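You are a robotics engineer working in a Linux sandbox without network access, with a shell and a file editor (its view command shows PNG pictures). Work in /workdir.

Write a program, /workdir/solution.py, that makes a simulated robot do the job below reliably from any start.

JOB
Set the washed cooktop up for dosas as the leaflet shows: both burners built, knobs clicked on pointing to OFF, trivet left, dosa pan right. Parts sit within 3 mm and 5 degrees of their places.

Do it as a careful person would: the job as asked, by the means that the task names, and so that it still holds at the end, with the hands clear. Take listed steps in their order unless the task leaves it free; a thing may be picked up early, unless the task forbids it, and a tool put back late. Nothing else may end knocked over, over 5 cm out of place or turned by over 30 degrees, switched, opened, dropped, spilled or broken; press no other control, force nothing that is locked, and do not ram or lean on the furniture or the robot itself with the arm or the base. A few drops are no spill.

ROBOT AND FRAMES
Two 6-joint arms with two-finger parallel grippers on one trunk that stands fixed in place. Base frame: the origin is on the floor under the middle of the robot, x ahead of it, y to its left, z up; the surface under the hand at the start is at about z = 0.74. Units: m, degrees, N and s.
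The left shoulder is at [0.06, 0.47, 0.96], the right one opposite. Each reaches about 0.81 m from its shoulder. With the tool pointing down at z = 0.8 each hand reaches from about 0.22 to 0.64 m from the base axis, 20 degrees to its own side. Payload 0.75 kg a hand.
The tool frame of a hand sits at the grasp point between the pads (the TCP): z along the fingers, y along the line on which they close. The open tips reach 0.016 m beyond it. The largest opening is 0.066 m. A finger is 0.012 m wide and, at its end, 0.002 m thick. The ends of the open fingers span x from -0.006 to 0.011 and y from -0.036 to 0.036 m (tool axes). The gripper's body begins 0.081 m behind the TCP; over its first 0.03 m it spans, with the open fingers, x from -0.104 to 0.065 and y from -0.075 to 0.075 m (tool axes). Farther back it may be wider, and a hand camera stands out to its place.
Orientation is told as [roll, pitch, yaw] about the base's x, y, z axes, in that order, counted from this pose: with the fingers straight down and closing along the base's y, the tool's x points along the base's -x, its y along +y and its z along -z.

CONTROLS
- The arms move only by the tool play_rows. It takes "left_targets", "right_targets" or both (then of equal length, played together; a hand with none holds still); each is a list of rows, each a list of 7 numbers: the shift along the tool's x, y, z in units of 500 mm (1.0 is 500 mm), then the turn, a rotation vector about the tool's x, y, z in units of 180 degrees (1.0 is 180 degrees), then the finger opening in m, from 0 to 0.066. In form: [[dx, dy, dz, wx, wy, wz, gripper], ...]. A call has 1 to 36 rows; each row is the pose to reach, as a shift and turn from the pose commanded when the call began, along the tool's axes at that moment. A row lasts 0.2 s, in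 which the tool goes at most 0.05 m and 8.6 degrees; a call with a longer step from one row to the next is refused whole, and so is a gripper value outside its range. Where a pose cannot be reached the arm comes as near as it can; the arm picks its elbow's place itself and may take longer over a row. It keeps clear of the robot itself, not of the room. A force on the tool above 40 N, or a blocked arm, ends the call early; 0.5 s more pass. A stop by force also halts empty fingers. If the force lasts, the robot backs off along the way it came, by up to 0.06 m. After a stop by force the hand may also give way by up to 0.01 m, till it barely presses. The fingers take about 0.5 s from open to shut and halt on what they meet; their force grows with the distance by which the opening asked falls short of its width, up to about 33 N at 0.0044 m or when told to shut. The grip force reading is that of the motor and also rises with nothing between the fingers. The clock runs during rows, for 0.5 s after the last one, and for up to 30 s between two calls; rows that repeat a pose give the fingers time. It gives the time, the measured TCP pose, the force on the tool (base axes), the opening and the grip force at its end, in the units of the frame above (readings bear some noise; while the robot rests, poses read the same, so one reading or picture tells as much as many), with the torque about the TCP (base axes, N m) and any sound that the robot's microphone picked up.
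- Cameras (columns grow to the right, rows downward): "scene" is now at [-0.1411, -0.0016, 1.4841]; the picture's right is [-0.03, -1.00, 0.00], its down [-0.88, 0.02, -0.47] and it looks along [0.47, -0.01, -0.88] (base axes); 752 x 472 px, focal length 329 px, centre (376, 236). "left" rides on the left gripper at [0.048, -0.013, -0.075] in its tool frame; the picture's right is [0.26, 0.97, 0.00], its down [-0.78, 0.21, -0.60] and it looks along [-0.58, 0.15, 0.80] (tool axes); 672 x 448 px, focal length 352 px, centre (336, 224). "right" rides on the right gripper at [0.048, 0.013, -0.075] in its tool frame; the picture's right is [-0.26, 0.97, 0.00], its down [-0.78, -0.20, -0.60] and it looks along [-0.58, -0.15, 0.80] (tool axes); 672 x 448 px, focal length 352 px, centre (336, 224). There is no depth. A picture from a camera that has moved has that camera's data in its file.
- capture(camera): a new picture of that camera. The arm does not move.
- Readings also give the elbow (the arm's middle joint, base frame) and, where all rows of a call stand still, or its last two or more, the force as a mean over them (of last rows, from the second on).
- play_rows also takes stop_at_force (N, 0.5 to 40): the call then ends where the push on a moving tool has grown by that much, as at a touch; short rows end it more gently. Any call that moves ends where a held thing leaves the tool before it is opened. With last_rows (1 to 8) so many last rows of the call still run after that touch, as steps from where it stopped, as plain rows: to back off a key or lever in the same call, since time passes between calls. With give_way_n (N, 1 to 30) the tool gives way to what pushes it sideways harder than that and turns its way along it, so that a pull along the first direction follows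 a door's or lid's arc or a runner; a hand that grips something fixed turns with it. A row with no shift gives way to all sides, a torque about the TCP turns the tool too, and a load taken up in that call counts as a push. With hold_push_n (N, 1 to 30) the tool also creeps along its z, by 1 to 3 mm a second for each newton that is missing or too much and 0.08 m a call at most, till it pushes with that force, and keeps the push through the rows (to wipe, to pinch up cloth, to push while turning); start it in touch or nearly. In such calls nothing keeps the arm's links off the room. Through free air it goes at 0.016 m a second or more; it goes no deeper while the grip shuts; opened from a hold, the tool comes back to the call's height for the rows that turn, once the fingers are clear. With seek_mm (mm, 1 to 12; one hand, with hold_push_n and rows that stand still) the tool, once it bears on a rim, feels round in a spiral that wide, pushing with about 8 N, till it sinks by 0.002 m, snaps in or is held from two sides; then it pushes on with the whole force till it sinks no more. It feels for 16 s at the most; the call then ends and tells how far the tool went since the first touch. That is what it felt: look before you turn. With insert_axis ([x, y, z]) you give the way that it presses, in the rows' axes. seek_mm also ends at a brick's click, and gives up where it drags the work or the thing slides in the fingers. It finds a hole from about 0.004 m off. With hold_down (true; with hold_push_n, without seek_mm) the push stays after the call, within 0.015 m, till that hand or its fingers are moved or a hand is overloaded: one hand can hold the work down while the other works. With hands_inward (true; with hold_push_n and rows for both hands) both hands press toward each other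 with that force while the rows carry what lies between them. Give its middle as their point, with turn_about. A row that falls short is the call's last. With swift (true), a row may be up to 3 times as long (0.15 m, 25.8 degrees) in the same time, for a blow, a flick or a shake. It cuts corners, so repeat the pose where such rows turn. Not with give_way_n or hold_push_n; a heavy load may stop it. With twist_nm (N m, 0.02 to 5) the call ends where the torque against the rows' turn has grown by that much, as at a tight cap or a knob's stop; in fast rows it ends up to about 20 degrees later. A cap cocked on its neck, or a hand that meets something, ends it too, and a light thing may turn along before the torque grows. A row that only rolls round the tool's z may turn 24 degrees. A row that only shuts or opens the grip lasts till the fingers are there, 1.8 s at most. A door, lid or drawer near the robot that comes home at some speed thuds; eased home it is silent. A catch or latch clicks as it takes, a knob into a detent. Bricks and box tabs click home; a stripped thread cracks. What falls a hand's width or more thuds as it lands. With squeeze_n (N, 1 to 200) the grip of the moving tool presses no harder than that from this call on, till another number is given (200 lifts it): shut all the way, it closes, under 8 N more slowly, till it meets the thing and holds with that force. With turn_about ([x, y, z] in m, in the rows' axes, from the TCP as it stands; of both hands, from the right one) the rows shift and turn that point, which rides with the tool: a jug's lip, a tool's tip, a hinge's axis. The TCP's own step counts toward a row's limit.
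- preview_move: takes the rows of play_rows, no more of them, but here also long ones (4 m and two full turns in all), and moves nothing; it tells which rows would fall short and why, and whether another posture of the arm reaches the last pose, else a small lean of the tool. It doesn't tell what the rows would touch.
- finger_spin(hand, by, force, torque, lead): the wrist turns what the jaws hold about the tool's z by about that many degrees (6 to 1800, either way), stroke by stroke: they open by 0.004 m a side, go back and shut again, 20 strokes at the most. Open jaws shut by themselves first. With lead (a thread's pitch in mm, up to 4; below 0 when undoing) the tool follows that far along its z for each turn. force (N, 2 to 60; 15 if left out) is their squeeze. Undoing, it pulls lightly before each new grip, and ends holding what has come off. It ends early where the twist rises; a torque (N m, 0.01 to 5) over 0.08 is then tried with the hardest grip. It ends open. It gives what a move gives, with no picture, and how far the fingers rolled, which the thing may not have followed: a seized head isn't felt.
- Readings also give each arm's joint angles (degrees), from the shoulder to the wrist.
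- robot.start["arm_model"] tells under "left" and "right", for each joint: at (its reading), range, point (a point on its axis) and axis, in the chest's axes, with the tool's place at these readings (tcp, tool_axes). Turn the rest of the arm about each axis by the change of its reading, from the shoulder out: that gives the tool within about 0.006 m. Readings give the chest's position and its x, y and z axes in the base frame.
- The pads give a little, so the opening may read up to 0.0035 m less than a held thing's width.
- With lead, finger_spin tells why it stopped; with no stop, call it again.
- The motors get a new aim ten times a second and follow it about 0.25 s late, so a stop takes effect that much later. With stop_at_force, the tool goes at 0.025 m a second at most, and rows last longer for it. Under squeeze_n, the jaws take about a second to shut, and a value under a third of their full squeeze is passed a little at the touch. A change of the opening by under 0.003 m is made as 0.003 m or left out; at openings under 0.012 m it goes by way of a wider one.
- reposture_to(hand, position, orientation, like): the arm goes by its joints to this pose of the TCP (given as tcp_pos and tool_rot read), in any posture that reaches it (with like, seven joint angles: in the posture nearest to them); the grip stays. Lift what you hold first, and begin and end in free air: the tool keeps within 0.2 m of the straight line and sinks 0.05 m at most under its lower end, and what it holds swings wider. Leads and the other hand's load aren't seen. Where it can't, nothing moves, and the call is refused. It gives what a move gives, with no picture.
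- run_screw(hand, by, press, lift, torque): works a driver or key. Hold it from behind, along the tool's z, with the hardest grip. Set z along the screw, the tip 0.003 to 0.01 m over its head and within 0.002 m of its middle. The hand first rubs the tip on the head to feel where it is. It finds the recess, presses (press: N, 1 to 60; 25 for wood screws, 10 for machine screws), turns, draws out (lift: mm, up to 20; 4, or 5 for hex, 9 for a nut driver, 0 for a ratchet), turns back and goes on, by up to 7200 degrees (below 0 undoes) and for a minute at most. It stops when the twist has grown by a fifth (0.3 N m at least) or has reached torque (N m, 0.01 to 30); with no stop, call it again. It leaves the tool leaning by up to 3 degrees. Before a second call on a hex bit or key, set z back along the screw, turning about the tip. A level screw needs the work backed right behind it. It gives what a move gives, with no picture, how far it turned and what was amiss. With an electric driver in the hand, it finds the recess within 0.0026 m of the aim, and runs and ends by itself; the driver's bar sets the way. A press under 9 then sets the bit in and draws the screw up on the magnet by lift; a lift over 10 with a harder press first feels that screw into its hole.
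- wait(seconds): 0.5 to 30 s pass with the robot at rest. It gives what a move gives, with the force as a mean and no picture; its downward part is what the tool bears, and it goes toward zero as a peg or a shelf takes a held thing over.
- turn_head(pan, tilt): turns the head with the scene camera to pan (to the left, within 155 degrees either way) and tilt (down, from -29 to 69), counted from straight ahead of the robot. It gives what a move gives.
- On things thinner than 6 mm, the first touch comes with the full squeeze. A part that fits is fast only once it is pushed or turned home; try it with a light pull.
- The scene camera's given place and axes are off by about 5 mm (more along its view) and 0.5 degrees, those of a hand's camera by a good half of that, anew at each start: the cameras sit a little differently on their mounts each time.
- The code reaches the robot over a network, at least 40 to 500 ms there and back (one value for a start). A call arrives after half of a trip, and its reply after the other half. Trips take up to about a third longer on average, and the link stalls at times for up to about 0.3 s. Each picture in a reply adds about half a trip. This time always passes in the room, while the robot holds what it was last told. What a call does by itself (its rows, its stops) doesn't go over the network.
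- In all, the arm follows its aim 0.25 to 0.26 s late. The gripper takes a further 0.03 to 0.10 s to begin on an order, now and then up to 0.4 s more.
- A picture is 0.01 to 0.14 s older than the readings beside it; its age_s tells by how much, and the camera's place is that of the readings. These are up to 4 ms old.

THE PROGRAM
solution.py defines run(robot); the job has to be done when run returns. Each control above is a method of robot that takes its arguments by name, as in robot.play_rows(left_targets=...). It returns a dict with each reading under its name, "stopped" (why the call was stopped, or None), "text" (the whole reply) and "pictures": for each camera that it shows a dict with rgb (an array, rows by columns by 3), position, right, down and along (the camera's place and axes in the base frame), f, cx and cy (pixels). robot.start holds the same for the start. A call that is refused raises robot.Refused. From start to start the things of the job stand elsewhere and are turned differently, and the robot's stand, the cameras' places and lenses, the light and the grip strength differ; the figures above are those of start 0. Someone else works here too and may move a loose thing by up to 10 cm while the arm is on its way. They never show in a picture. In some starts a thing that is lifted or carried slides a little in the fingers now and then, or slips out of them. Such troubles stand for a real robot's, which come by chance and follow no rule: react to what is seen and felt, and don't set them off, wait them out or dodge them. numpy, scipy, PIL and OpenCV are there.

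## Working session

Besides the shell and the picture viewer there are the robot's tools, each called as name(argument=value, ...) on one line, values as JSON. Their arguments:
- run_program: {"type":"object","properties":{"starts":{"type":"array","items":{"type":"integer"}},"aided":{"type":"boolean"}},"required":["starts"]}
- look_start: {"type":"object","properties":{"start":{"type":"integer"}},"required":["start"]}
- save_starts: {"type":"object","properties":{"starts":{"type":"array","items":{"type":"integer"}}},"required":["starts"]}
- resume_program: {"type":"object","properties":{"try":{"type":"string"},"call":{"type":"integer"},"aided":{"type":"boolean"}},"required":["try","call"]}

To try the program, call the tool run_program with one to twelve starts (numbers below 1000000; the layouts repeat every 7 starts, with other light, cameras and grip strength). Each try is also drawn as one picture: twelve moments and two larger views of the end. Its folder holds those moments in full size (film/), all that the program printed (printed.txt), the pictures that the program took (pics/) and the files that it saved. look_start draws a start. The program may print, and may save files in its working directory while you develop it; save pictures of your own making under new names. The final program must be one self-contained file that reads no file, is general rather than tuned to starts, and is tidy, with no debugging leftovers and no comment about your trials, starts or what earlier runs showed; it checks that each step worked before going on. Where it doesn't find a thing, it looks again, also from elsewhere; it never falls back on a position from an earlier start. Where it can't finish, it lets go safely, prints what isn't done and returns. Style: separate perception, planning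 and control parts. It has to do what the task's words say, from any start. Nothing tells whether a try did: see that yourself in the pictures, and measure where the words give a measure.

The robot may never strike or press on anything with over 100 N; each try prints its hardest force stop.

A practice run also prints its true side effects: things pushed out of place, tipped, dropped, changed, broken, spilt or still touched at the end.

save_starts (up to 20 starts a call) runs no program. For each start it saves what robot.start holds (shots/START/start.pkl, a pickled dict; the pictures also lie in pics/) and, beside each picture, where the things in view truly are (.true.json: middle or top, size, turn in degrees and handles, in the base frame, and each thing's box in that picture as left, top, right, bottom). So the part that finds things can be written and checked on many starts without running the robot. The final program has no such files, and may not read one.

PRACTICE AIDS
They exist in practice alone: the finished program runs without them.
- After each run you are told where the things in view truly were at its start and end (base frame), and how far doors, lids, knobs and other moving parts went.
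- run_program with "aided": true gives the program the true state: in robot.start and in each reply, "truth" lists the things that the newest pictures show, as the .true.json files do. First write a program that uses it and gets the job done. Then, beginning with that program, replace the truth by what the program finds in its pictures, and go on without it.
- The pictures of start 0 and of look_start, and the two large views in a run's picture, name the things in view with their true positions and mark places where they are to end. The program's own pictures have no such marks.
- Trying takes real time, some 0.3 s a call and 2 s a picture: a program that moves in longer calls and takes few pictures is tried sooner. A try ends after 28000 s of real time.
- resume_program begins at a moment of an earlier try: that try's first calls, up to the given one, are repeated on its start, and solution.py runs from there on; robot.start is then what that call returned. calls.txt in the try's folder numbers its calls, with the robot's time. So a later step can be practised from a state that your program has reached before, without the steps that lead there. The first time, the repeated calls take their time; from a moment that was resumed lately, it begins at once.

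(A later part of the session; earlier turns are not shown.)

```bash
cd /workdir && ls && ls dev && wc -l dev/*.py && cat solution.py
```

```text
dev
pics
runs
shots
solution.py
start0
tmp
__pycache__
data.py
devlog.py
e1.py
e2.py
e3.py
exp.py
lg
lib.py
mont.py
p0_geometry.py
p1_edges.py
p2_gripper.py
p3_kinematics.py
p4_shapes.py
p5_world.py
p6_search.py
p7_paths.py
p8_grips.py
p9_arm.py
pa_looks.py
pb_hands.py
replay.py
sh.py
shp.py
viz.py
    31 dev/data.py
    37 dev/devlog.py
    31 dev/e1.py
    20 dev/e2.py
    54 dev/e3.py
    35 dev/exp.py
    96 dev/lib.py
    14 dev/mont.py
   114 dev/p0_geometry.py
   354 dev/p1_edges.py
    59 dev/p2_gripper.py
    62 dev/p3_kinematics.py
   184 dev/p4_shapes.py
   214 dev/p5_world.py
   103 dev/p6_search.py
   163 dev/p7_paths.py
   153 dev/p8_grips.py
   152 dev/p9_arm.py
   129 dev/pa_looks.py
   122 dev/pb_hands.py
    14 dev/replay.py
     4 dev/sh.py
     4 dev/shp.py
    38 dev/viz.py
  2187 total
import sys; sys.path.insert(0,'/workdir/dev')
from e3 import *
def run(robot): main(robot,None,go3)
```

```bash
cd /workdir/dev && cat p0_geometry.py p1_edges.py p2_gripper.py
```

```text
import copy
import math
from dataclasses import dataclass, replace
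from functools import cached_property

import cv2
import numpy as np
from scipy.linalg import block_diag
from scipy.spatial.transform import Rotation
from devlog import log, log_fit, log_call, log_save, log_truth, U6  #dev

# ======================================================================================
# Geometry: poses are 4 x 4 matrices, lengths are in m, named angles in degrees.
# ======================================================================================

MM = 0.001
DEG = np.pi / 180
UP = np.array([0.0, 0.0, 1.0])
FINGERS_DOWN = np.diag([-1.0, 1.0, -1.0])


def turn(vector):
    return cv2.Rodrigues(np.asarray(vector, float))[0]


def turn_vector(matrix):
    return Rotation.from_matrix(matrix).as_rotvec()


def rot_x(angle):
    cos, sin = math.cos(angle * DEG), math.sin(angle * DEG)
    return np.array([[1, 0, 0], [0, cos, -sin], [0, sin, cos]])


def rot_y(angle):
    cos, sin = math.cos(angle * DEG), math.sin(angle * DEG)
    return np.array([[cos, 0, sin], [0, 1, 0], [-sin, 0, cos]])


def rot_z(angle):
    cos, sin = math.cos(angle * DEG), math.sin(angle * DEG)
    return np.array([[cos, -sin, 0], [sin, cos, 0], [0, 0, 1]])


def pose(position=(0, 0, 0), rotation=None):
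    matrix = np.eye(4)
    matrix[:3, 3] = position
    if rotation is not None:
        matrix[:3, :3] = rotation
    return matrix


def flat_pose(x, y, z, yaw=0.0):
    return pose((x, y, z), rot_z(yaw))


def inverse(matrix):
    return pose(-matrix[:3, :3].T @ matrix[:3, 3], matrix[:3, :3].T)


def apply(matrix, points):
    return np.asarray(points) @ matrix[:3, :3].T + matrix[:3, 3]


def shifted(matrix, shift):
    return pose(matrix[:3, 3] + shift, matrix[:3, :3])


def hinge(point, rotation):
    """The motion that turns things about a point."""
    return pose(point - rotation @ point, rotation)


def nudge(delta):
    """The pose of a small shift delta[:3] and turn delta[3:]."""
    return pose(delta[:3], turn(delta[3:]))


def difference(first, second):
    """The nudge that leads from the first pose to the second, in the first one's axes."""
    step = inverse(first) @ second
    return np.r_[step[:3, 3], turn_vector(step[:3, :3])]


def yaw_of(matrix):
    return np.arctan2(matrix[1, 0] - matrix[0, 1], matrix[0, 0] + matrix[1, 1]) / DEG


def lean_of(matrix):
    return np.arccos(np.clip(matrix[2, 2], -1, 1)) / DEG


def wrap(angle, period=360.0):
    return (angle + period / 2) % period - period / 2


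def norm(vector):
    return float(np.linalg.norm(vector))


def unit(vectors):
    return vectors / np.maximum(np.linalg.norm(vectors, axis=-1, keepdims=True), 1e-12)


def spread(shift_mm, turn_deg):
    """Covariance of a nudge from its standard deviations (one or three values each)."""
    return np.diag(np.r_[np.broadcast_to(shift_mm, 3) * MM, np.broadcast_to(turn_deg, 3) * DEG] ** 2)


def carry_spread(covariance, frame):
    """The covariance of a nudge of `frame`, as a nudge of the frame in which `frame` is given."""
    axes = frame[:3, :3]
    adjoint = np.block([[axes, np.cross(frame[:3, 3], axes.T).T], [np.zeros((3, 3)), axes]])
    return adjoint @ covariance @ adjoint.T
from p0_geometry import *  #dev

# ======================================================================================
# Perception 1: fitting the outline of a known shape to the edges in a picture.
# ======================================================================================

GREY, YELLOW = 0, 1
DIRECTIONS = 16


@dataclass
class Outline:
    """Edge points of a shape. `sign` is +1 where the picture is brighter on the `out` side,
    -1 where it is darker there and 0 where it may be either."""
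    points: np.ndarray
    tangent: np.ndarray
    out: np.ndarray
    sign: np.ndarray
    channel: np.ndarray
    weight: np.ndarray

    @staticmethod
    def of(points, tangent, out, sign, channel=GREY, weight=1.0):
        count = len(points)
        return Outline(points, np.broadcast_to(tangent, (count, 3)), np.broadcast_to(out, (count, 3)),
                       np.full(count, sign), np.full(count, channel), np.full(count, weight))

    @staticmethod
    def join(outlines):
        return Outline(*(np.concatenate(column) for column in zip(*(vars(o).values() for o in outlines))))

    def __getitem__(self, keep):
        return Outline(*(column[keep] for column in vars(self).values()))

    def __len__(self):
        return len(self.points)

    def moved(self, frame):
        axes = frame[:3, :3].T
        return Outline(apply(frame, self.points), self.tangent @ axes, self.out @ axes,
                       self.sign, self.channel, self.weight)


class Picture:
    """A camera picture; `blocked` marks the pixels that the robot itself covers."""

    def __init__(self, data):
        self.focal = float(data["f"])
        self.centre = np.array([data["cx"] - 0.5, data["cy"] - 0.5])
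        left, _, right = np.linalg.svd(np.array([data["right"], data["down"], data["along"]], float).T)
        self.camera = pose(data["position"], left @ right)
        self.prepare(data["rgb"])

    def with_pixels(self, rgb):
        other = copy.copy(self)
        other.prepare(rgb)
        return other

    def prepare(self, rgb):
        self.rgb = np.uint8(rgb)
        self.height, self.width = self.rgb.shape[:2]
        self.blocked = np.zeros((self.height, self.width), np.uint8)
        colour = self.rgb.astype(np.float32)
        grey = cv2.GaussianBlur(colour @ np.float32([0.33, 0.45, 0.22]), (0, 0), 0.7)
        self.white = float(np.percentile(grey[::4, ::4], 90))
        smooth = cv2.GaussianBlur(colour, (0, 0), 0.9)
        yellow = 200 * (smooth[..., 0] - smooth[..., 2]) / (smooth[..., 0] + smooth[..., 2] + 40)
        self.channels = [grey * np.float32(200 / self.white), yellow]
        self.scales = [cv2.GaussianBlur(self.channels[GREY], (0, 0), 2) * 0.035 + 1.2, np.full_like(yellow, 5.0)]
        self._maps = {}

    def project(self, points):
        """Pixels of points that are given in the camera's frame."""
        return self.centre + self.focal * points[..., :2] / np.maximum(points[..., 2:], 1e-3)

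    def rays(self, pixels):
        plane = (np.asarray(pixels, float) - self.centre) / self.focal
        return np.concatenate([plane, np.ones_like(plane[..., :1])], -1)

    def sample(self, image, pixels):
        flat = np.float32(pixels).reshape(len(pixels), -1, 2)
        values = cv2.remap(image, flat[..., 0], flat[..., 1], cv2.INTER_LINEAR, borderMode=cv2.BORDER_REPLICATE)
        return values.reshape(pixels.shape[:-1])

    def shows(self, pixels, mask=None, border=3):
        column, row = np.moveaxis(np.rint(np.clip(pixels, -1, 9999)).astype(np.int32), -1, 0)
        inside = (column >= border) & (column < self.width - border) & (row >= border) & (row < self.height - border)
        mask = self.blocked if mask is None else mask
        return inside & (mask[np.clip(row, 0, self.height - 1), np.clip(column, 0, self.width - 1)] == 0)

    def edge_maps(self, channel, radius):
        """For each direction, how well an edge that faces that way shows within `radius` pixels;
        the second half of the stack is for edges of either sign."""
        if (channel, 0) not in self._maps:
            image = cv2.GaussianBlur(self.channels[channel], (0, 0), 0.7)
            across, down = (cv2.Sobel(image, cv2.CV_32F, *axis, scale=1 / 8) for axis in ((1, 0), (0, 1)))
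            size = np.hypot(across, down) + 1e-6
            strength = size ** 2 / (size ** 2 + self.scales[channel] ** 2)
            maps = []
            for angle in np.arange(DIRECTIONS) * 2 * np.pi / DIRECTIONS:
                facing = (across * np.float32(np.cos(angle)) + down * np.float32(np.sin(angle))) / size
                maps.append(np.uint8(255 * strength * np.clip((facing - 0.82) / 0.14, 0, 1)))
            half = DIRECTIONS // 2
            self._maps[channel, 0] = maps + [np.maximum(maps[i], maps[i + half]) for i in range(half)]
        if (channel, radius) not in self._maps:
            kernel = cv2.getStructuringElement(cv2.MORPH_ELLIPSE, (2 * radius + 1,) * 2)
            self._maps[channel, radius] = np.array([cv2.dilate(m, kernel) for m in self._maps[channel, 0]])
        return self._maps[channel, radius]


@dataclass
class Fit:
    """A shape's pose in the camera's frame, with the share of its outline that was found there."""
    pose: np.ndarray
    covariance: np.ndarray
    support: float = 0.0
    length: float = 0.0
    surprise: float = 0.0

    @property
    def merit(self):
        return self.support - 0.004 * self.surprise ** 2


class Trace:
    """An outline as it falls on the picture: pixels, normals, and their change with a nudge."""

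    def __init__(self, picture, outline, placed, mask=None, whole=False, most=np.inf, step=2.5):
        points = apply(placed, outline.points)
        pixels = picture.project(points)
        keep = np.flatnonzero((points[:, 2] > 0.02) & (whole | picture.shows(pixels, mask)))
        keep = keep[np.linspace(0, len(keep) - 1, min(len(keep), most)).astype(int)]
        outline, points, pixels = outline[keep], points[keep], pixels[keep]
        depth = points[:, 2]
        slope = np.zeros((len(points), 2, 3))
        slope[:, 0, 0] = slope[:, 1, 1] = 1
        slope[:, :, 2] = -points[:, :2] / depth[:, None]
        slope = (slope * (picture.focal / depth)[:, None, None]) @ placed[:3, :3]
        along = np.einsum("nij,nj->ni", slope, outline.tangent)
        normal = unit(np.c_[along[:, 1], -along[:, 0]])
        normal *= np.where(np.einsum("ni,nij,nj->n", normal, slope, outline.out) < 0, -1, 1)[:, None]
        self.outline, self.points, self.pixels, self.normal = outline, points, pixels, normal
        self.weight = outline.weight * np.minimum(np.linalg.norm(along, axis=1) / step, 1.0)
        self.motion = np.concatenate([slope, np.cross(outline.points[:, None], slope)], axis=2)
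        self.across = np.einsum("ni,nij->nj", normal, self.motion)


def nearest_edges(picture, trace, reach):
    """For each point: the offset along its normal to the likeliest edge, and how clear that edge is."""
    offsets = np.arange(-np.ceil(reach) - 2, np.ceil(reach) + 2.1, 0.5)
    along = trace.normal[:, ::-1] * [1, -1]
    pixels = (trace.pixels[:, None, None] + offsets[None, :, None, None] * trace.normal[:, None, None]
              + np.array([-1.2, 0, 1.2])[None, None, :, None] * along[:, None, None])
    slope = np.zeros((len(pixels), len(offsets) - 2))
    for channel in np.unique(trace.outline.channel):
        these = trace.outline.channel == channel
        profile = picture.sample(picture.channels[channel], pixels[these]).mean(2)
        scale = picture.sample(picture.scales[channel], trace.pixels[these][:, None])
        slope[these] = (profile[:, 2:] - profile[:, :-2]) / scale
    sign = trace.outline.sign[:, None]
    slope = np.where(sign == 0, np.abs(slope), np.maximum(slope * sign, 0))
    slope = cv2.GaussianBlur(slope, (5, 1), 0.9)
    before, middle, after = slope[:, :-2], slope[:, 1:-1], slope[:, 2:]
    place = offsets[2:-2] + 0.25 * (after - before) / np.maximum(2 * middle - before - after, 1e-6)
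    clear = np.where((middle >= before) & (middle > after), middle ** 2 / (middle ** 2 + 1), 0)
    best = np.argmax(clear * middle ** 0.25 * np.exp(-(place / reach) ** 2), axis=1)
    rows = np.arange(len(best))
    return np.clip(place[rows, best], -2 * reach, 2 * reach), clear[rows, best]


def refine(picture, shape, start, expected, covariance, mask=None, reaches=(6, 4, 3, 2, 1.5, 1.5)):
    """Pulls the shape's outline from `start` onto the picture's edges, held by what was expected."""
    placed, stiffness = start, np.linalg.inv(covariance)
    slack = max(1.2, shape.roughness * picture.focal / norm(start[:3, 3]))
    for reach in np.maximum(reaches, 1.25 * slack):
        trace = Trace(picture, shape.outline(inverse(placed)[:3, 3]), placed, mask)
        if len(trace.pixels) < 8:
            return Fit(expected, covariance)
        offset, clear = nearest_edges(picture, trace, reach)
        gone, step = difference(expected, placed), np.zeros(6)
        for _ in range(4):
            miss = offset - trace.across @ step
            weight = trace.weight * clear / (1 + (miss / (0.4 * reach)) ** 2) ** 2 / (0.5 * reach) ** 2
            information = (trace.across.T * weight) @ trace.across + stiffness
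            step = np.linalg.solve(information, (trace.across.T * weight) @ offset - stiffness @ gone)
        placed = placed @ nudge(step)
    found = np.minimum(1.6 * clear, 1) * np.exp(-(miss / slack) ** 2)
    gone = difference(expected, placed)
    length = float(trace.weight.sum())
    return Fit(placed, np.linalg.inv(information), float(found @ trace.weight) / (length + 5), length,
               float(np.sqrt(gone @ stiffness @ gone)))


def edge_strength(picture, trace, pixels, radius):
    """How well each of the trace's points lies on an edge, for each set of pixels in `pixels`."""
    sign = trace.outline.sign
    facing = trace.normal * np.where(sign < 0, -1, 1)[:, None]
    layer = np.rint(np.arctan2(facing[:, 1], facing[:, 0]) * DIRECTIONS / (2 * np.pi)).astype(int) % DIRECTIONS
    layer = np.where(sign == 0, DIRECTIONS + layer % (DIRECTIONS // 2), layer)
    column = np.clip(np.rint(pixels[..., 0]).astype(np.int32), 0, picture.width - 1)
    row = np.clip(np.rint(pixels[..., 1]).astype(np.int32), 0, picture.height - 1)
    strength = np.zeros(row.shape, np.float32)
    for channel in np.unique(trace.outline.channel):
        these = trace.outline.channel == channel
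        strength[:, these] = picture.edge_maps(channel, radius)[layer[these], row[:, these], column[:, these]]
    return strength / 255


def guesses(picture, shape, expected, covariance, mask, count):
    """The poses within the expected spread at which the outline matches best, on a coarse grid."""
    trace = Trace(picture, shape.outline(inverse(expected)[:3, 3]), expected, mask, most=160)
    if len(trace.pixels) < 8:
        return [], 0
    root = np.linalg.cholesky(covariance)
    share = np.sqrt(trace.weight / trace.weight.sum())[:, None]
    _, sizes, axes = np.linalg.svd(share * trace.across @ root, full_matrices=False)
    for radius in (2, 3, 4, 6, 8, 11):
        halves = np.floor(2.6 * sizes / radius + 0.4).astype(int)
        if np.prod(2.0 * halves + 1) < 16000:
            break
    grid = np.stack(np.meshgrid(*(np.arange(-h, h + 1) * radius / max(s, 1e-9) for h, s in zip(halves, sizes))), -1)
    grid = grid.reshape(-1, 6)
    grid = grid[np.linalg.norm(grid, axis=1) < 3.3]
    deltas = grid @ axes @ root.T
    pixels = np.float32(trace.pixels) + (np.float32(deltas) @ np.float32(trace.motion).reshape(-1, 6).T
                                         ).reshape(len(grid), -1, 2)
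    score = edge_strength(picture, trace, pixels, radius) @ trace.weight / trace.weight.sum() - 0.006 * (grid ** 2).sum(1)
    best = []
    for _ in range(count if radius < 6 else 3 * count):
        index = np.argmax(score)
        if np.isfinite(score[index]):
            best.append(expected @ nudge(deltas[index]))
        score[np.linalg.norm((grid - grid[index]) * sizes, axis=1) < 1.8 * radius] = -np.inf
    return best, radius


def locate(picture, shape, expected, covariance, mask=None, count=4):
    """Finds the shape near its expected pose (camera frame); `covariance` is in the shape's axes."""
    starts, radius = guesses(picture, shape, expected, covariance, mask, count)
    reaches = [r for r in (14, 10, 7, 5, 3.5) if r <= 1.8 * radius] + [2.5, 2, 1.5, 1.5]
    fits = [refine(picture, shape, start, expected, covariance, mask, reaches) for start in starts]
    return max(fits, key=lambda fit: fit.merit, default=Fit(expected, covariance))


def circle(radius, height, sign, channel=GREY, weight=1.0, step=1.2 * MM, centre=(0, 0), arc=(0, 360)):
    count = int(np.clip(radius * (arc[1] - arc[0]) * DEG / step, 12, 300))
    angle = (arc[0] + (np.arange(count) + 0.5) * (arc[1] - arc[0]) / count) * DEG
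    out = np.c_[np.cos(angle), np.sin(angle), 0 * angle]
    tangent = np.cross(UP, out) * radius * (arc[1] - arc[0]) * DEG / count
    return Outline.of(out * radius + [*centre, height], tangent, out, sign, channel, weight)


def segment(first, last, out, sign, channel=GREY, weight=1.0, step=1.2 * MM, trim=0.6 * MM):
    first, last = np.asarray(first, float), np.asarray(last, float)
    length, along = norm(last - first) - 2 * trim, unit(last - first)
    count = max(1, int(round(length / step)))
    points = first + (trim + (np.arange(count)[:, None] + 0.5) * length / count) * along
    return Outline.of(points, along * length / count, out, sign, channel, weight)


def chain(corners, sign, **options):
    """The sides between level corners that run counter-clockwise round a thing."""
    corners = np.asarray(corners, float)
    return Outline.join([segment(a, b, np.cross(b - a, UP), sign, **options) for a, b in zip(corners, corners[1:])])


def rectangle(x0, x1, y0, y1, height, sign, **options):
    return chain([(x, y, height) for x, y in ((x0, y0), (x1, y0), (x1, y1), (x0, y1), (x0, y0))], sign, **options)


def flanks(lower, upper, eye, sign, channel=GREY, weight=1.0, centre=(0, 0)):
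    """The two silhouette lines of an upright cone between two (radius, height) pairs."""
    slope = (lower[0] - upper[0]) / (upper[1] - lower[1])
    towards = eye[:2] - centre
    cosine = (lower[0] + slope * (lower[1] - eye[2])) / max(norm(towards), 1e-6)
    lines = []
    for side in (-1, 1) if abs(cosine) < 0.98 else ():
        angle = np.arctan2(towards[1], towards[0]) + side * np.arccos(cosine)
        out = np.array([np.cos(angle), np.sin(angle), 0])
        ends = [out * radius + [*centre, height] for radius, height in (lower, upper)]
        lines.append(segment(*ends, out + slope * UP, sign, channel, weight, step=MM))
    return lines


def prism(corners, low, high, eye, sign, **options):
    """The silhouette of a counter-clockwise polygon that is drawn out along z."""
    corners = np.asarray(corners, float)
    following = np.roll(corners, -1, 0)
    outs = unit(np.cross(np.c_[following - corners, np.zeros(len(corners))], UP))
    facing = ((eye[:2] - corners) * outs[:, :2]).sum(1) > 0
    lines = []
    for index, (first, last, out) in enumerate(zip(corners, following, outs)):
        for height, cap in ((low, -1), (high, 1)):
            if facing[index] != (cap * (eye[2] - height) > 0) and norm(last - first) > 1.5 * MM:
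                lines.append(segment((*first, height), (*last, height), out + cap * UP, sign, **options))
        if facing[index] != facing[index - 1] and high - low > 4 * MM:
            lines.append(segment((*first, low), (*first, high), out + outs[index - 1], sign, **options))
    return lines


def silhouette(core, half_width, half_height, eye, side):
    """The outer (side 1) or inner (side -1) silhouette of a level bar of oval section round a core line."""
    out = unit(core.out)
    normal = unit(np.cross(core.tangent, eye - core.points))
    normal *= side * np.where((normal * out).sum(1, keepdims=True) < 0, -1, 1)
    sideways, upward = half_width * (normal * out).sum(1, keepdims=True), half_height * normal[:, 2:]
    offset = (half_width * sideways * out + half_height * upward * UP) / np.hypot(sideways, upward)
    return replace(core, points=core.points + offset, out=normal)


def tinted(outline, sign, weight=1.0):
    """The same edges as they show in yellowness, which tells a grey thing from its shadow."""
    return Outline.of(outline.points, outline.tangent, outline.out, sign, YELLOW, weight)


class Lathe:
    """A body of revolution, from its counter-clockwise (radius, height) profile in mm."""
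    CELL = 0.25

    def __init__(self, profile, rims, step=1.2 * MM):
        self.profile = np.array(profile, float) * MM
        self.rims, self.step = rims, step
        cells = np.int32(np.rint(np.array(profile) / self.CELL))
        inside = np.zeros(cells.max(0)[::-1] + 2, np.uint8)
        cv2.fillPoly(inside, [cells], 1)
        self.inside = cv2.erode(inside, np.ones((3, 3), np.uint8))
        self.inside[0] = 0
        self.steps = np.geomspace(1.2 * MM, 2.2 * self.profile.max(), 26)

    def pierced(self, points, directions):
        samples = (points[:, None] + self.steps[:, None] * unit(directions)[:, None]) / (self.CELL * MM)
        row = np.clip(np.rint(samples[..., 2]), 0, self.inside.shape[0] - 1).astype(int)
        column = np.minimum(np.rint(np.hypot(samples[..., 0], samples[..., 1])), self.inside.shape[1] - 1).astype(int)
        return self.inside[row, column].any(1)

    def outline(self, eye, sign, channel=GREY, inner_weight=0.5):
        """Silhouettes take the given sign and channel; edges within the body may have either sign."""
        sides = np.roll(self.profile, -1, 0) - self.profile
        normals = unit(sides[:, ::-1] * [1, -1])
        lines = []
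        for index in self.rims:
            rim = circle(*self.profile[index], sign, channel, step=self.step)
            radial, upward = normals[index] + normals[index - 1]
            rim.out = rim.out * radial + UP * upward
            lines.append(rim)
        for corner, side in zip(self.profile, sides):
            if side[1] > 3 * MM:
                lines += flanks(corner, corner + side, eye, sign, channel)
        edges = Outline.join(lines)
        edges = edges[~self.pierced(edges.points, eye - edges.points)]
        inner = self.pierced(edges.points, edges.points - eye)
        edges.sign[inner], edges.channel[inner] = 0, GREY
        edges.weight[inner] *= inner_weight
        return edges
from p1_edges import *  #dev

SIDES = {"left": 1, "right": -1}
MOUNT_SPREAD = spread((2.0, 2.0, 4.5), 0.3)


def nominal_mount(side):
    """The hand camera's pose in the tool frame, as built."""
    axes = Rotation.from_euler("ZYZ", [165.167 * side, 36.6, -90], degrees=True).as_matrix()
    return pose((0.0484, -0.0127 * side, -0.0744), axes)


def paint_hull(mask, picture, points):
    """Marks the convex hull of points that are given in the camera's frame."""
    near = 0.01
    ahead, behind = points[points[:, 2] >= near], points[points[:, 2] < near]
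    if len(ahead) == 0:
        return
    share = (ahead[:, None, 2:] - near) / (ahead[:, None, 2:] - behind[None, :, 2:])
    cuts = ahead[:, None] + share * (behind[None] - ahead[:, None])
    pixels = np.clip(picture.project(np.vstack([ahead, cuts.reshape(-1, 3)])), -3e4, 3e4)
    cv2.fillConvexPoly(mask, cv2.convexHull(np.int32(np.rint(pixels))), 1)


def widened(mask, radius):
    return cv2.dilate(mask, cv2.getStructuringElement(cv2.MORPH_ELLIPSE, (2 * radius + 1,) * 2))


class Fingers:
    """Both fingers in the tool frame. Their points are (x, outward from the pad, z) in mm."""
    roughness = 0.0
    TIP = ((9.0, -0.25, 16), (-0.6, -0.25, 16))
    FRONT = ((-0.6, -0.25, 16), (-21.05, 5.5, -40))
    RIDGE = ((8.97, 2.54, 16), (16.4, 18.5, -20.8))
    BLADE = TIP + (RIDGE[0], (20.3, 26.8, -40), (21, 4, -40), (-30, 8, -64), (-25, 27, -50))
    KNUCKLE = tuple((x, y, z) for y in (4, 25) for x, z in
                    ((21, -40), (27, -43.5), (30, -50), (28, -57), (21, -62), (8, -72), (-25, -66)))

    def __init__(self, gap):
        self.gap = gap

    def points(self, corners, side):
        return (np.array(corners) * MM + [0, self.gap / 2, 0]) * [1, side, 1]

    def outline(self, eye):
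        lines = []
        for side in (-1, 1):
            lines.append(segment(*self.points(self.RIDGE, side), (0.5, side, 0.5), 1))
            if side * eye[1] < self.gap / 2 - 4 * MM:
                lines.append(segment(*self.points(self.TIP, side), UP, 1, weight=3.0, step=0.6 * MM))
                lines.append(segment(*self.points(self.FRONT, side), (-1, 0, 0), 1))
        return Outline.join(lines)

    def cover(self, picture, placed):
        mask = np.zeros_like(picture.blocked)
        for side in (-1, 1):
            for corners in (self.BLADE, self.KNUCKLE):
                paint_hull(mask, picture, apply(placed, self.points(corners, side)))
        return mask
```

```bash
cd /workdir/dev && cat p3_kinematics.py p4_shapes.py
```

```text
from p2_gripper import *  #dev

# ======================================================================================
# The arms' kinematics. Joints, in degrees: waist, shoulder, elbow, forearm roll, wrist, tool roll.
# ======================================================================================

UPPER_ARM, ELBOW_BEND = math.hypot(0.3, 0.06), math.degrees(math.atan2(0.06, 0.3))
FOREARM, HAND = 0.3, 0.1997
JOINT_RANGE = np.array([(-170, 170), (-100, 68), (22, 172), (-155, 155), (12, 122), (-168, 168)], float)
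TOOL_IN_WRIST = np.array([[0.0, 0.0, 1.0], [0.0, 1.0, 0.0], [-1.0, 0.0, 0.0]])


class Linkage:
    """One arm's ideal chain from the shoulder to the TCP."""

    def __init__(self, side, shoulder):
        self.side, self.shoulder = side, np.asarray(shoulder, float)

    def tool(self, joints):
        waist, shoulder, elbow, roll, wrist, spin = joints
        heading = rot_z(-self.side * waist)
        forearm = heading @ rot_y(shoulder + elbow - 90)
        hand = forearm @ rot_x(-self.side * roll) @ rot_y(wrist) @ rot_x(-self.side * spin)
        upper = heading @ rot_y(shoulder + ELBOW_BEND)
        position = self.shoulder + UPPER_ARM * upper[:, 2] + FOREARM * forearm[:, 0] + HAND * hand[:, 0]
        return pose(position, hand @ TOOL_IN_WRIST)

    def joints(self, tool):
        """The joints for a tool pose; beyond its reach the arm is stretched out toward it."""
        x, y, z = tool[:3, 3] - HAND * tool[:3, 2] - self.shoulder
        reach = min(max(math.sqrt(x * x + y * y + z * z), 0.02), UPPER_ARM + FOREARM - 1e-6)
        heading, rise = math.atan2(y, x) / DEG, math.atan2(z, math.hypot(x, y)) / DEG
        lift = math.acos((UPPER_ARM ** 2 + reach ** 2 - FOREARM ** 2) / (2 * UPPER_ARM * reach)) / DEG
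        pitch = math.acos((FOREARM ** 2 + reach ** 2 - UPPER_ARM ** 2) / (2 * FOREARM * reach)) / DEG - rise
        shoulder = 90 - rise - lift - ELBOW_BEND
        hand = (rot_z(heading) @ rot_y(pitch)).T @ tool[:3, :3] @ TOOL_IN_WRIST.T
        roll, spin = math.atan2(hand[1, 0], -hand[2, 0]) / DEG, math.atan2(hand[0, 1], hand[0, 2]) / DEG
        wrist = math.acos(max(-1.0, min(1.0, hand[0, 0]))) / DEG
        return np.array([-self.side * heading, shoulder, pitch + 90 - shoulder,
                         -self.side * roll, wrist, -self.side * spin])

    def jacobian(self, joints):
        """The TCP's shift for each degree of each joint."""
        here = self.tool(joints)[:3, 3]
        return np.array([(self.tool(joints + 0.01 * step)[:3, 3] - here) / 0.01 for step in np.eye(6)]).T


def joint_margin(joints):
    """Degrees between the joints and the nearest end of their working ranges."""
    return float(min((joints - JOINT_RANGE[:, 0]).min(), (JOINT_RANGE[:, 1] - joints).min()))


def gravity_sag(joints):
    """How far the arm's own weight turns each soft joint from its aim."""
    pitch = (joints[1] + joints[2] - 90) * DEG
    upper, fore, hand = math.sin((joints[1] + ELBOW_BEND) * DEG), math.cos(pitch), math.cos(pitch + joints[4] * DEG)
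    return np.array([0, 0.96 * upper + 0.59 * fore + 0.15 * hand, 0.57 * fore + 0.12 * hand, 0, 0.07, 0])


def joint_friction(joints):
    """How far each joint trails its aim through friction."""
    return np.array([0.24, 0.25 + 0.44 * abs(gravity_sag(joints)[1]), 0.47, 0.17, 0.13, 0.32])
from p3_kinematics import *  #dev

# ======================================================================================
# Perception 2: the things of the job. Each has its origin in the middle of its foot.
# `hulls` are convex pieces that cover it; `period` is the turn after which it looks the same.
# ======================================================================================


def rim_points(radius, height, count=16, centre=(0, 0), arc=(0, 360)):
    angle = np.linspace(*arc, count) * DEG
    return np.c_[centre[0] + radius * np.cos(angle), centre[1] + radius * np.sin(angle), np.full(count, height)]


def drum(*rims):
    """A convex hull round (radius, height) pairs in mm."""
    return np.vstack([rim_points(radius * MM, height * MM, 21) for radius, height in rims])


def hoop(*rims):
    """Convex pieces of a ring whose section has these (radius, height) corners in mm."""
    return [np.vstack([rim_points(radius * MM, height * MM, 3, arc=(angle, angle + 20)) for radius, height in rims])
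            for angle in range(0, 360, 20)]


def block(xs, ys, zs):
    return np.array([(x, y, z) for x in xs for y in ys for z in zs], float)


PLATFORM = block((-0.3, 0.185), (-0.62, 0.62), (0.835,))
ARM_BASES = [rim_points(0.11, 1.0, centre=(0.06, 0.47 * side)) for side in (-1, 1)]


class Cooktop:
    """Its origin lies on the top, halfway between the burners; x points to the back."""
    name, period, height, roughness, least_support = "cooktop", 360, 0.0, 0.0, 0.5
    ABOVE_TABLE = 0.0948
    BURNER_Y, DIAL_X, WELL_RADIUS = 0.135, -0.1657, 0.0834
    FRONT, BACK, HALF_WIDTH = -0.2047, 0.1258, 0.2698
    SOCKET_TOP, DIAL_TOP = -0.0428, 0.0019
    LABELS = ((0.037, 0.0), (0.0, 0.0459), (-0.012, -0.0449))
    hulls = [block((FRONT, BACK), (-HALF_WIDTH, HALF_WIDTH), (0,))]
    SURROUNDINGS = (block((0.18, 0.4), (-0.24, 0.24), (0.06,)), block((0.21, 0.4), (-0.24, 0.24), (0.32,)),
                    block((0.39, 0.6), (-1.2, 1.2), (0.6,)), block((0.073, 0.085), (0.27, 0.292), (-0.037,)))

    def __init__(self):
        lines = [rectangle(self.FRONT, self.BACK, -self.HALF_WIDTH, self.HALF_WIDTH, 0, 0, weight=0.25, step=3 * MM)]
        sockets = []
        for y in (-self.BURNER_Y, self.BURNER_Y):
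            lines.append(circle(self.WELL_RADIUS, 0, 1, centre=(0, y), step=2 * MM))
            lines.append(circle(0.0265, self.DIAL_TOP, -1, centre=(self.DIAL_X, y), weight=0.5))
            for label_x, label_y in np.add(self.LABELS, (self.DIAL_X, y)):
                lines.append(rectangle(label_x - 0.0054, label_x + 0.0054, label_y - 0.0139, label_y + 0.0139,
                                       0.0002, 1))
            sockets += [circle(radius, self.SOCKET_TOP, sign, centre=(0, y), weight=0.5)
                        for radius, sign in ((0.024, -1), (0.0184, 1))]
        self.top, self.sockets = Outline.join(lines), Outline.join(sockets)

    def outline(self, eye):
        points = self.sockets.points
        crossing = points + (eye - points) * -points[:, 2:] / (eye[2] - points[:, 2:])
        off_burner = np.hypot(crossing[:, 0], crossing[:, 1] - np.sign(points[:, 1]) * self.BURNER_Y)
        lines = [self.top, self.sockets[off_burner < self.WELL_RADIUS - 3 * MM]]
        for y in (-self.BURNER_Y, self.BURNER_Y):
            lines += flanks((0.0027, 0.003), (0.0027, 0.011), eye, -1, YELLOW, centre=(self.DIAL_X, y))
        return Outline.join(lines)


class Part:
    """A loose part. A search tries it at `scan_turns`; `least_support` of its outline has to show."""
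    period, roughness, scan_turns, least_support = 0, 0.0, (0,), 0.45

    @cached_property
    def height(self):
        return max(hull[:, 2].max() for hull in self.hulls)

    @cached_property
    def skin(self):
        return np.unique(np.vstack(self.hulls).round(5), axis=0)

    @cached_property
    def radius(self):
        return np.hypot(*self.skin[:, :2].T).max()


class Cup(Part):
    name = "burner cup"
    BODY = Lathe([(0, 0), (15, 0), (15, 30.2), (28.7, 45.1), (28.7, 64.7), (10.9, 64.7), (10.9, 69.8), (9.5, 72.2),
                  (0, 72.2)], rims=(1, 3, 4, 5, 6))
    BORE = circle(0.0078, 0.0722, 1)
    hulls = [drum((15, 0), (15, 30)), drum((15, 30), (29, 45), (29, 65)), drum((11, 65), (11, 72.5))]

    def outline(self, eye):
        return Outline.join([self.BODY.outline(eye, 0), self.BORE])


class Crown(Part):
    name = "burner crown"
    BODY = Lathe([(14, 0), (28.4, 0), (28.4, 8.2), (22.8, 15.8), (13.3, 15.8)], rims=range(5))
    hulls = [drum((29, 0), (29, 8.1), (23.2, 15.8))]

    def outline(self, eye):
        return self.BODY.outline(eye, -1, YELLOW)


class Knob(Part):
    """Its pointer shows along x."""
    name, period, scan_turns = "knob", 360, range(0, 360, 30)
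    SKIRT = Lathe([(0, 0), (21.5, 0), (20, 13.8), (8, 18.8), (0, 18.8)], rims=(1, 2))
    FIN = np.array([(20, -3.1), (20, 3.1), (0, 5.7), (-19.4, 5.2), (-19.4, -5.2), (0, -5.7)]) * MM
    TOP = 0.0323
    POINTER = rectangle(0.0037, 0.019, -0.0016, 0.0016, TOP, -1, weight=1.5, trim=0.3 * MM)
    hulls = [drum((22.4, 0), (21, 15)), np.vstack([np.c_[FIN, np.full(6, 0.015)], np.c_[FIN, np.full(6, TOP)]])]

    def outline(self, eye):
        skirt = self.SKIRT.outline(eye, 1, inner_weight=0)
        crossing = skirt.points + (eye - skirt.points) * (0.022 - skirt.points[:, 2:]) / (eye[2] - skirt.points[:, 2:])
        behind_fin = (np.abs(crossing[:, :2]) < (0.028, 0.011)).all(1)
        fin = Outline.join(prism(self.FIN, 0.015, self.TOP, eye, 1))
        clear = ~self.SKIRT.pierced(fin.points, fin.points - eye) & (fin.points[:, 2] > 0.017)
        return Outline.join([skirt[~behind_fin & (skirt.weight > 0)], fin[clear], self.POINTER])


class Tray(Part):
    name, roughness, least_support = "drip tray", 0.8 * MM, 0.3
    RIM, LIP = circle(0.0878, 0.0105, 0, step=1.5 * MM), circle(0.049, 0.0015, 1, step=1.5 * MM)
    hulls = hoop((46.5, 0), (46.5, 4), (89.5, 9), (86, 14))

    def outline(self, eye):
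        edges = Outline.join([silhouette(self.RIM, 0.0017, 0.0017, eye, 1),
                              silhouette(self.LIP, 0.0024, 0.0024, eye, -1)])
        return Outline.join([edges, tinted(edges, 1, 0.5)])


class Support(Part):
    name, period = "pan support", 90
    RING = circle(0.096, 0.0026, 1, step=2 * MM)
    PRONG = np.array([(44, 27.5), (66, 22.5), (84, 11.7), (89, 8), (98, 8), (98, 27.5), (96, 30.8), (45.7, 30.8)]) * MM
    PRONG_FRAMES = [pose(rotation=rot_z(angle) @ rot_x(90)) for angle in (0, 90, 180, 270)]
    hulls = hoop((90.4, 0), (90.4, 7), (102, 7), (102, 0)) + [
        apply(frame, [(r * MM, z * MM, side * MM) for r, z in ((44, 27), (44, 30.8), (98, 30.8), (98, 7), (89, 7))
                      for side in (-1, 1)]) for frame in PRONG_FRAMES]

    def outline(self, eye):
        lines = [silhouette(self.RING, 0.0056, 0.0038, eye, side) for side in (-1, 1)]
        for frame in self.PRONG_FRAMES:
            edges = Outline.join(prism(self.PRONG, -1.1 * MM, 1.1 * MM, apply(inverse(frame), eye), 1)).moved(frame)
            lines.append(edges[edges.points[:, 2] > 0.0125])
        return Outline.join(lines)


class Trivet(Part):
    """Its crossed prongs lie toward +y."""
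    name, period, roughness, scan_turns, least_support = "trivet", 360, 1.0 * MM, range(0, 180, 9), 0.3
    OUTSIDE = Outline.join([chain(np.c_[side, (4.3, 4.3)] * MM, 1) for side in (
        ((48.4, -47), (48.4, 47)), ((52, 43), (-52, 43)), ((-48.4, 47), (-48.4, -47)), ((-52, -43), (52, -43)))])
    INSIDE = Outline.join([chain(np.c_[side, (4.3, 4.3)] * MM, 1) for side in (
        ((47, -21), (47, 6)), ((14, 42.4), (-15, 42.4)), ((-48.4, 8), (-48.4, -20)), ((-27, -42.7), (26, -42.7)))])
    PRONGS = Outline.join([chain(np.c_[corners, np.full(len(corners), 7)] * MM, 1, trim=0.3 * MM) for corners in (
        ((-29.8, -31.1), (-19.7, -21.9), (-23.4, -16.2), (-38.2, -24.3)),
        ((38.4, -25.6), (22.4, -15.1), (15.5, -17.9), (28.5, -30.9)),
        ((-37.5, 10.5), (-34.2, 15.7), (-21, 22.3), (-17.9, 32.5)),
        ((16.9, 32.9), (19.7, 25.2), (18.2, 20.1), (20.8, 15.1), (26.1, 18.8), (34.4, 14), (38.9, 8.2)))])
    hulls = [block(xs, ys, (0, 9)) * MM for side in (-1, 1) for xs, ys in (
        ((39 * side, 57.5 * side), (-52, 0, 52)), ((-57.5, 0, 57.5), (34 * side, 52 * side)),
        ((17 * side, 40 * side), (15, 35)), ((17 * side, 40 * side), (-15, -35)))]

    def outline(self, eye):
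        edges = Outline.join([silhouette(self.OUTSIDE, 0.0085, 0.0043, eye, 1),
                              silhouette(self.INSIDE, 0.0085, 0.0043, eye, -1), self.PRONGS])
        return Outline.join([edges, tinted(edges, 1)])


class Pan(Part):
    """Its ears lie along x."""
    name, period = "dosa pan", 180
    HALF_EAR = np.array([(121.3, -32.4, 21.5), (134.3, -26.9, 22.3), (149.3, -21.2, 23.1), (161.3, -15.3, 23.8),
                         (169.3, -10.2, 24.3), (173.8, -3.9, 24.6)]) * MM
    EAR = np.vstack([HALF_EAR, HALF_EAR[::-1] * [1, -1, 1]])
    EDGES = Outline.join([circle(0.1232, 0.0221, 1, step=2 * MM, arc=(18, 162)), chain(EAR, 1, trim=0)])
    hulls = [drum((100, 0), (124, 20), (124, 24))] + [
        np.vstack([ear + 1.5 * MM * UP, ear - 3 * MM * UP]) for ear in (EAR, EAR * [-1, 1, 1])]

    def outline(self, eye):
        return Outline.join([self.EDGES, self.EDGES.moved(pose(rotation=rot_z(180)))])
```

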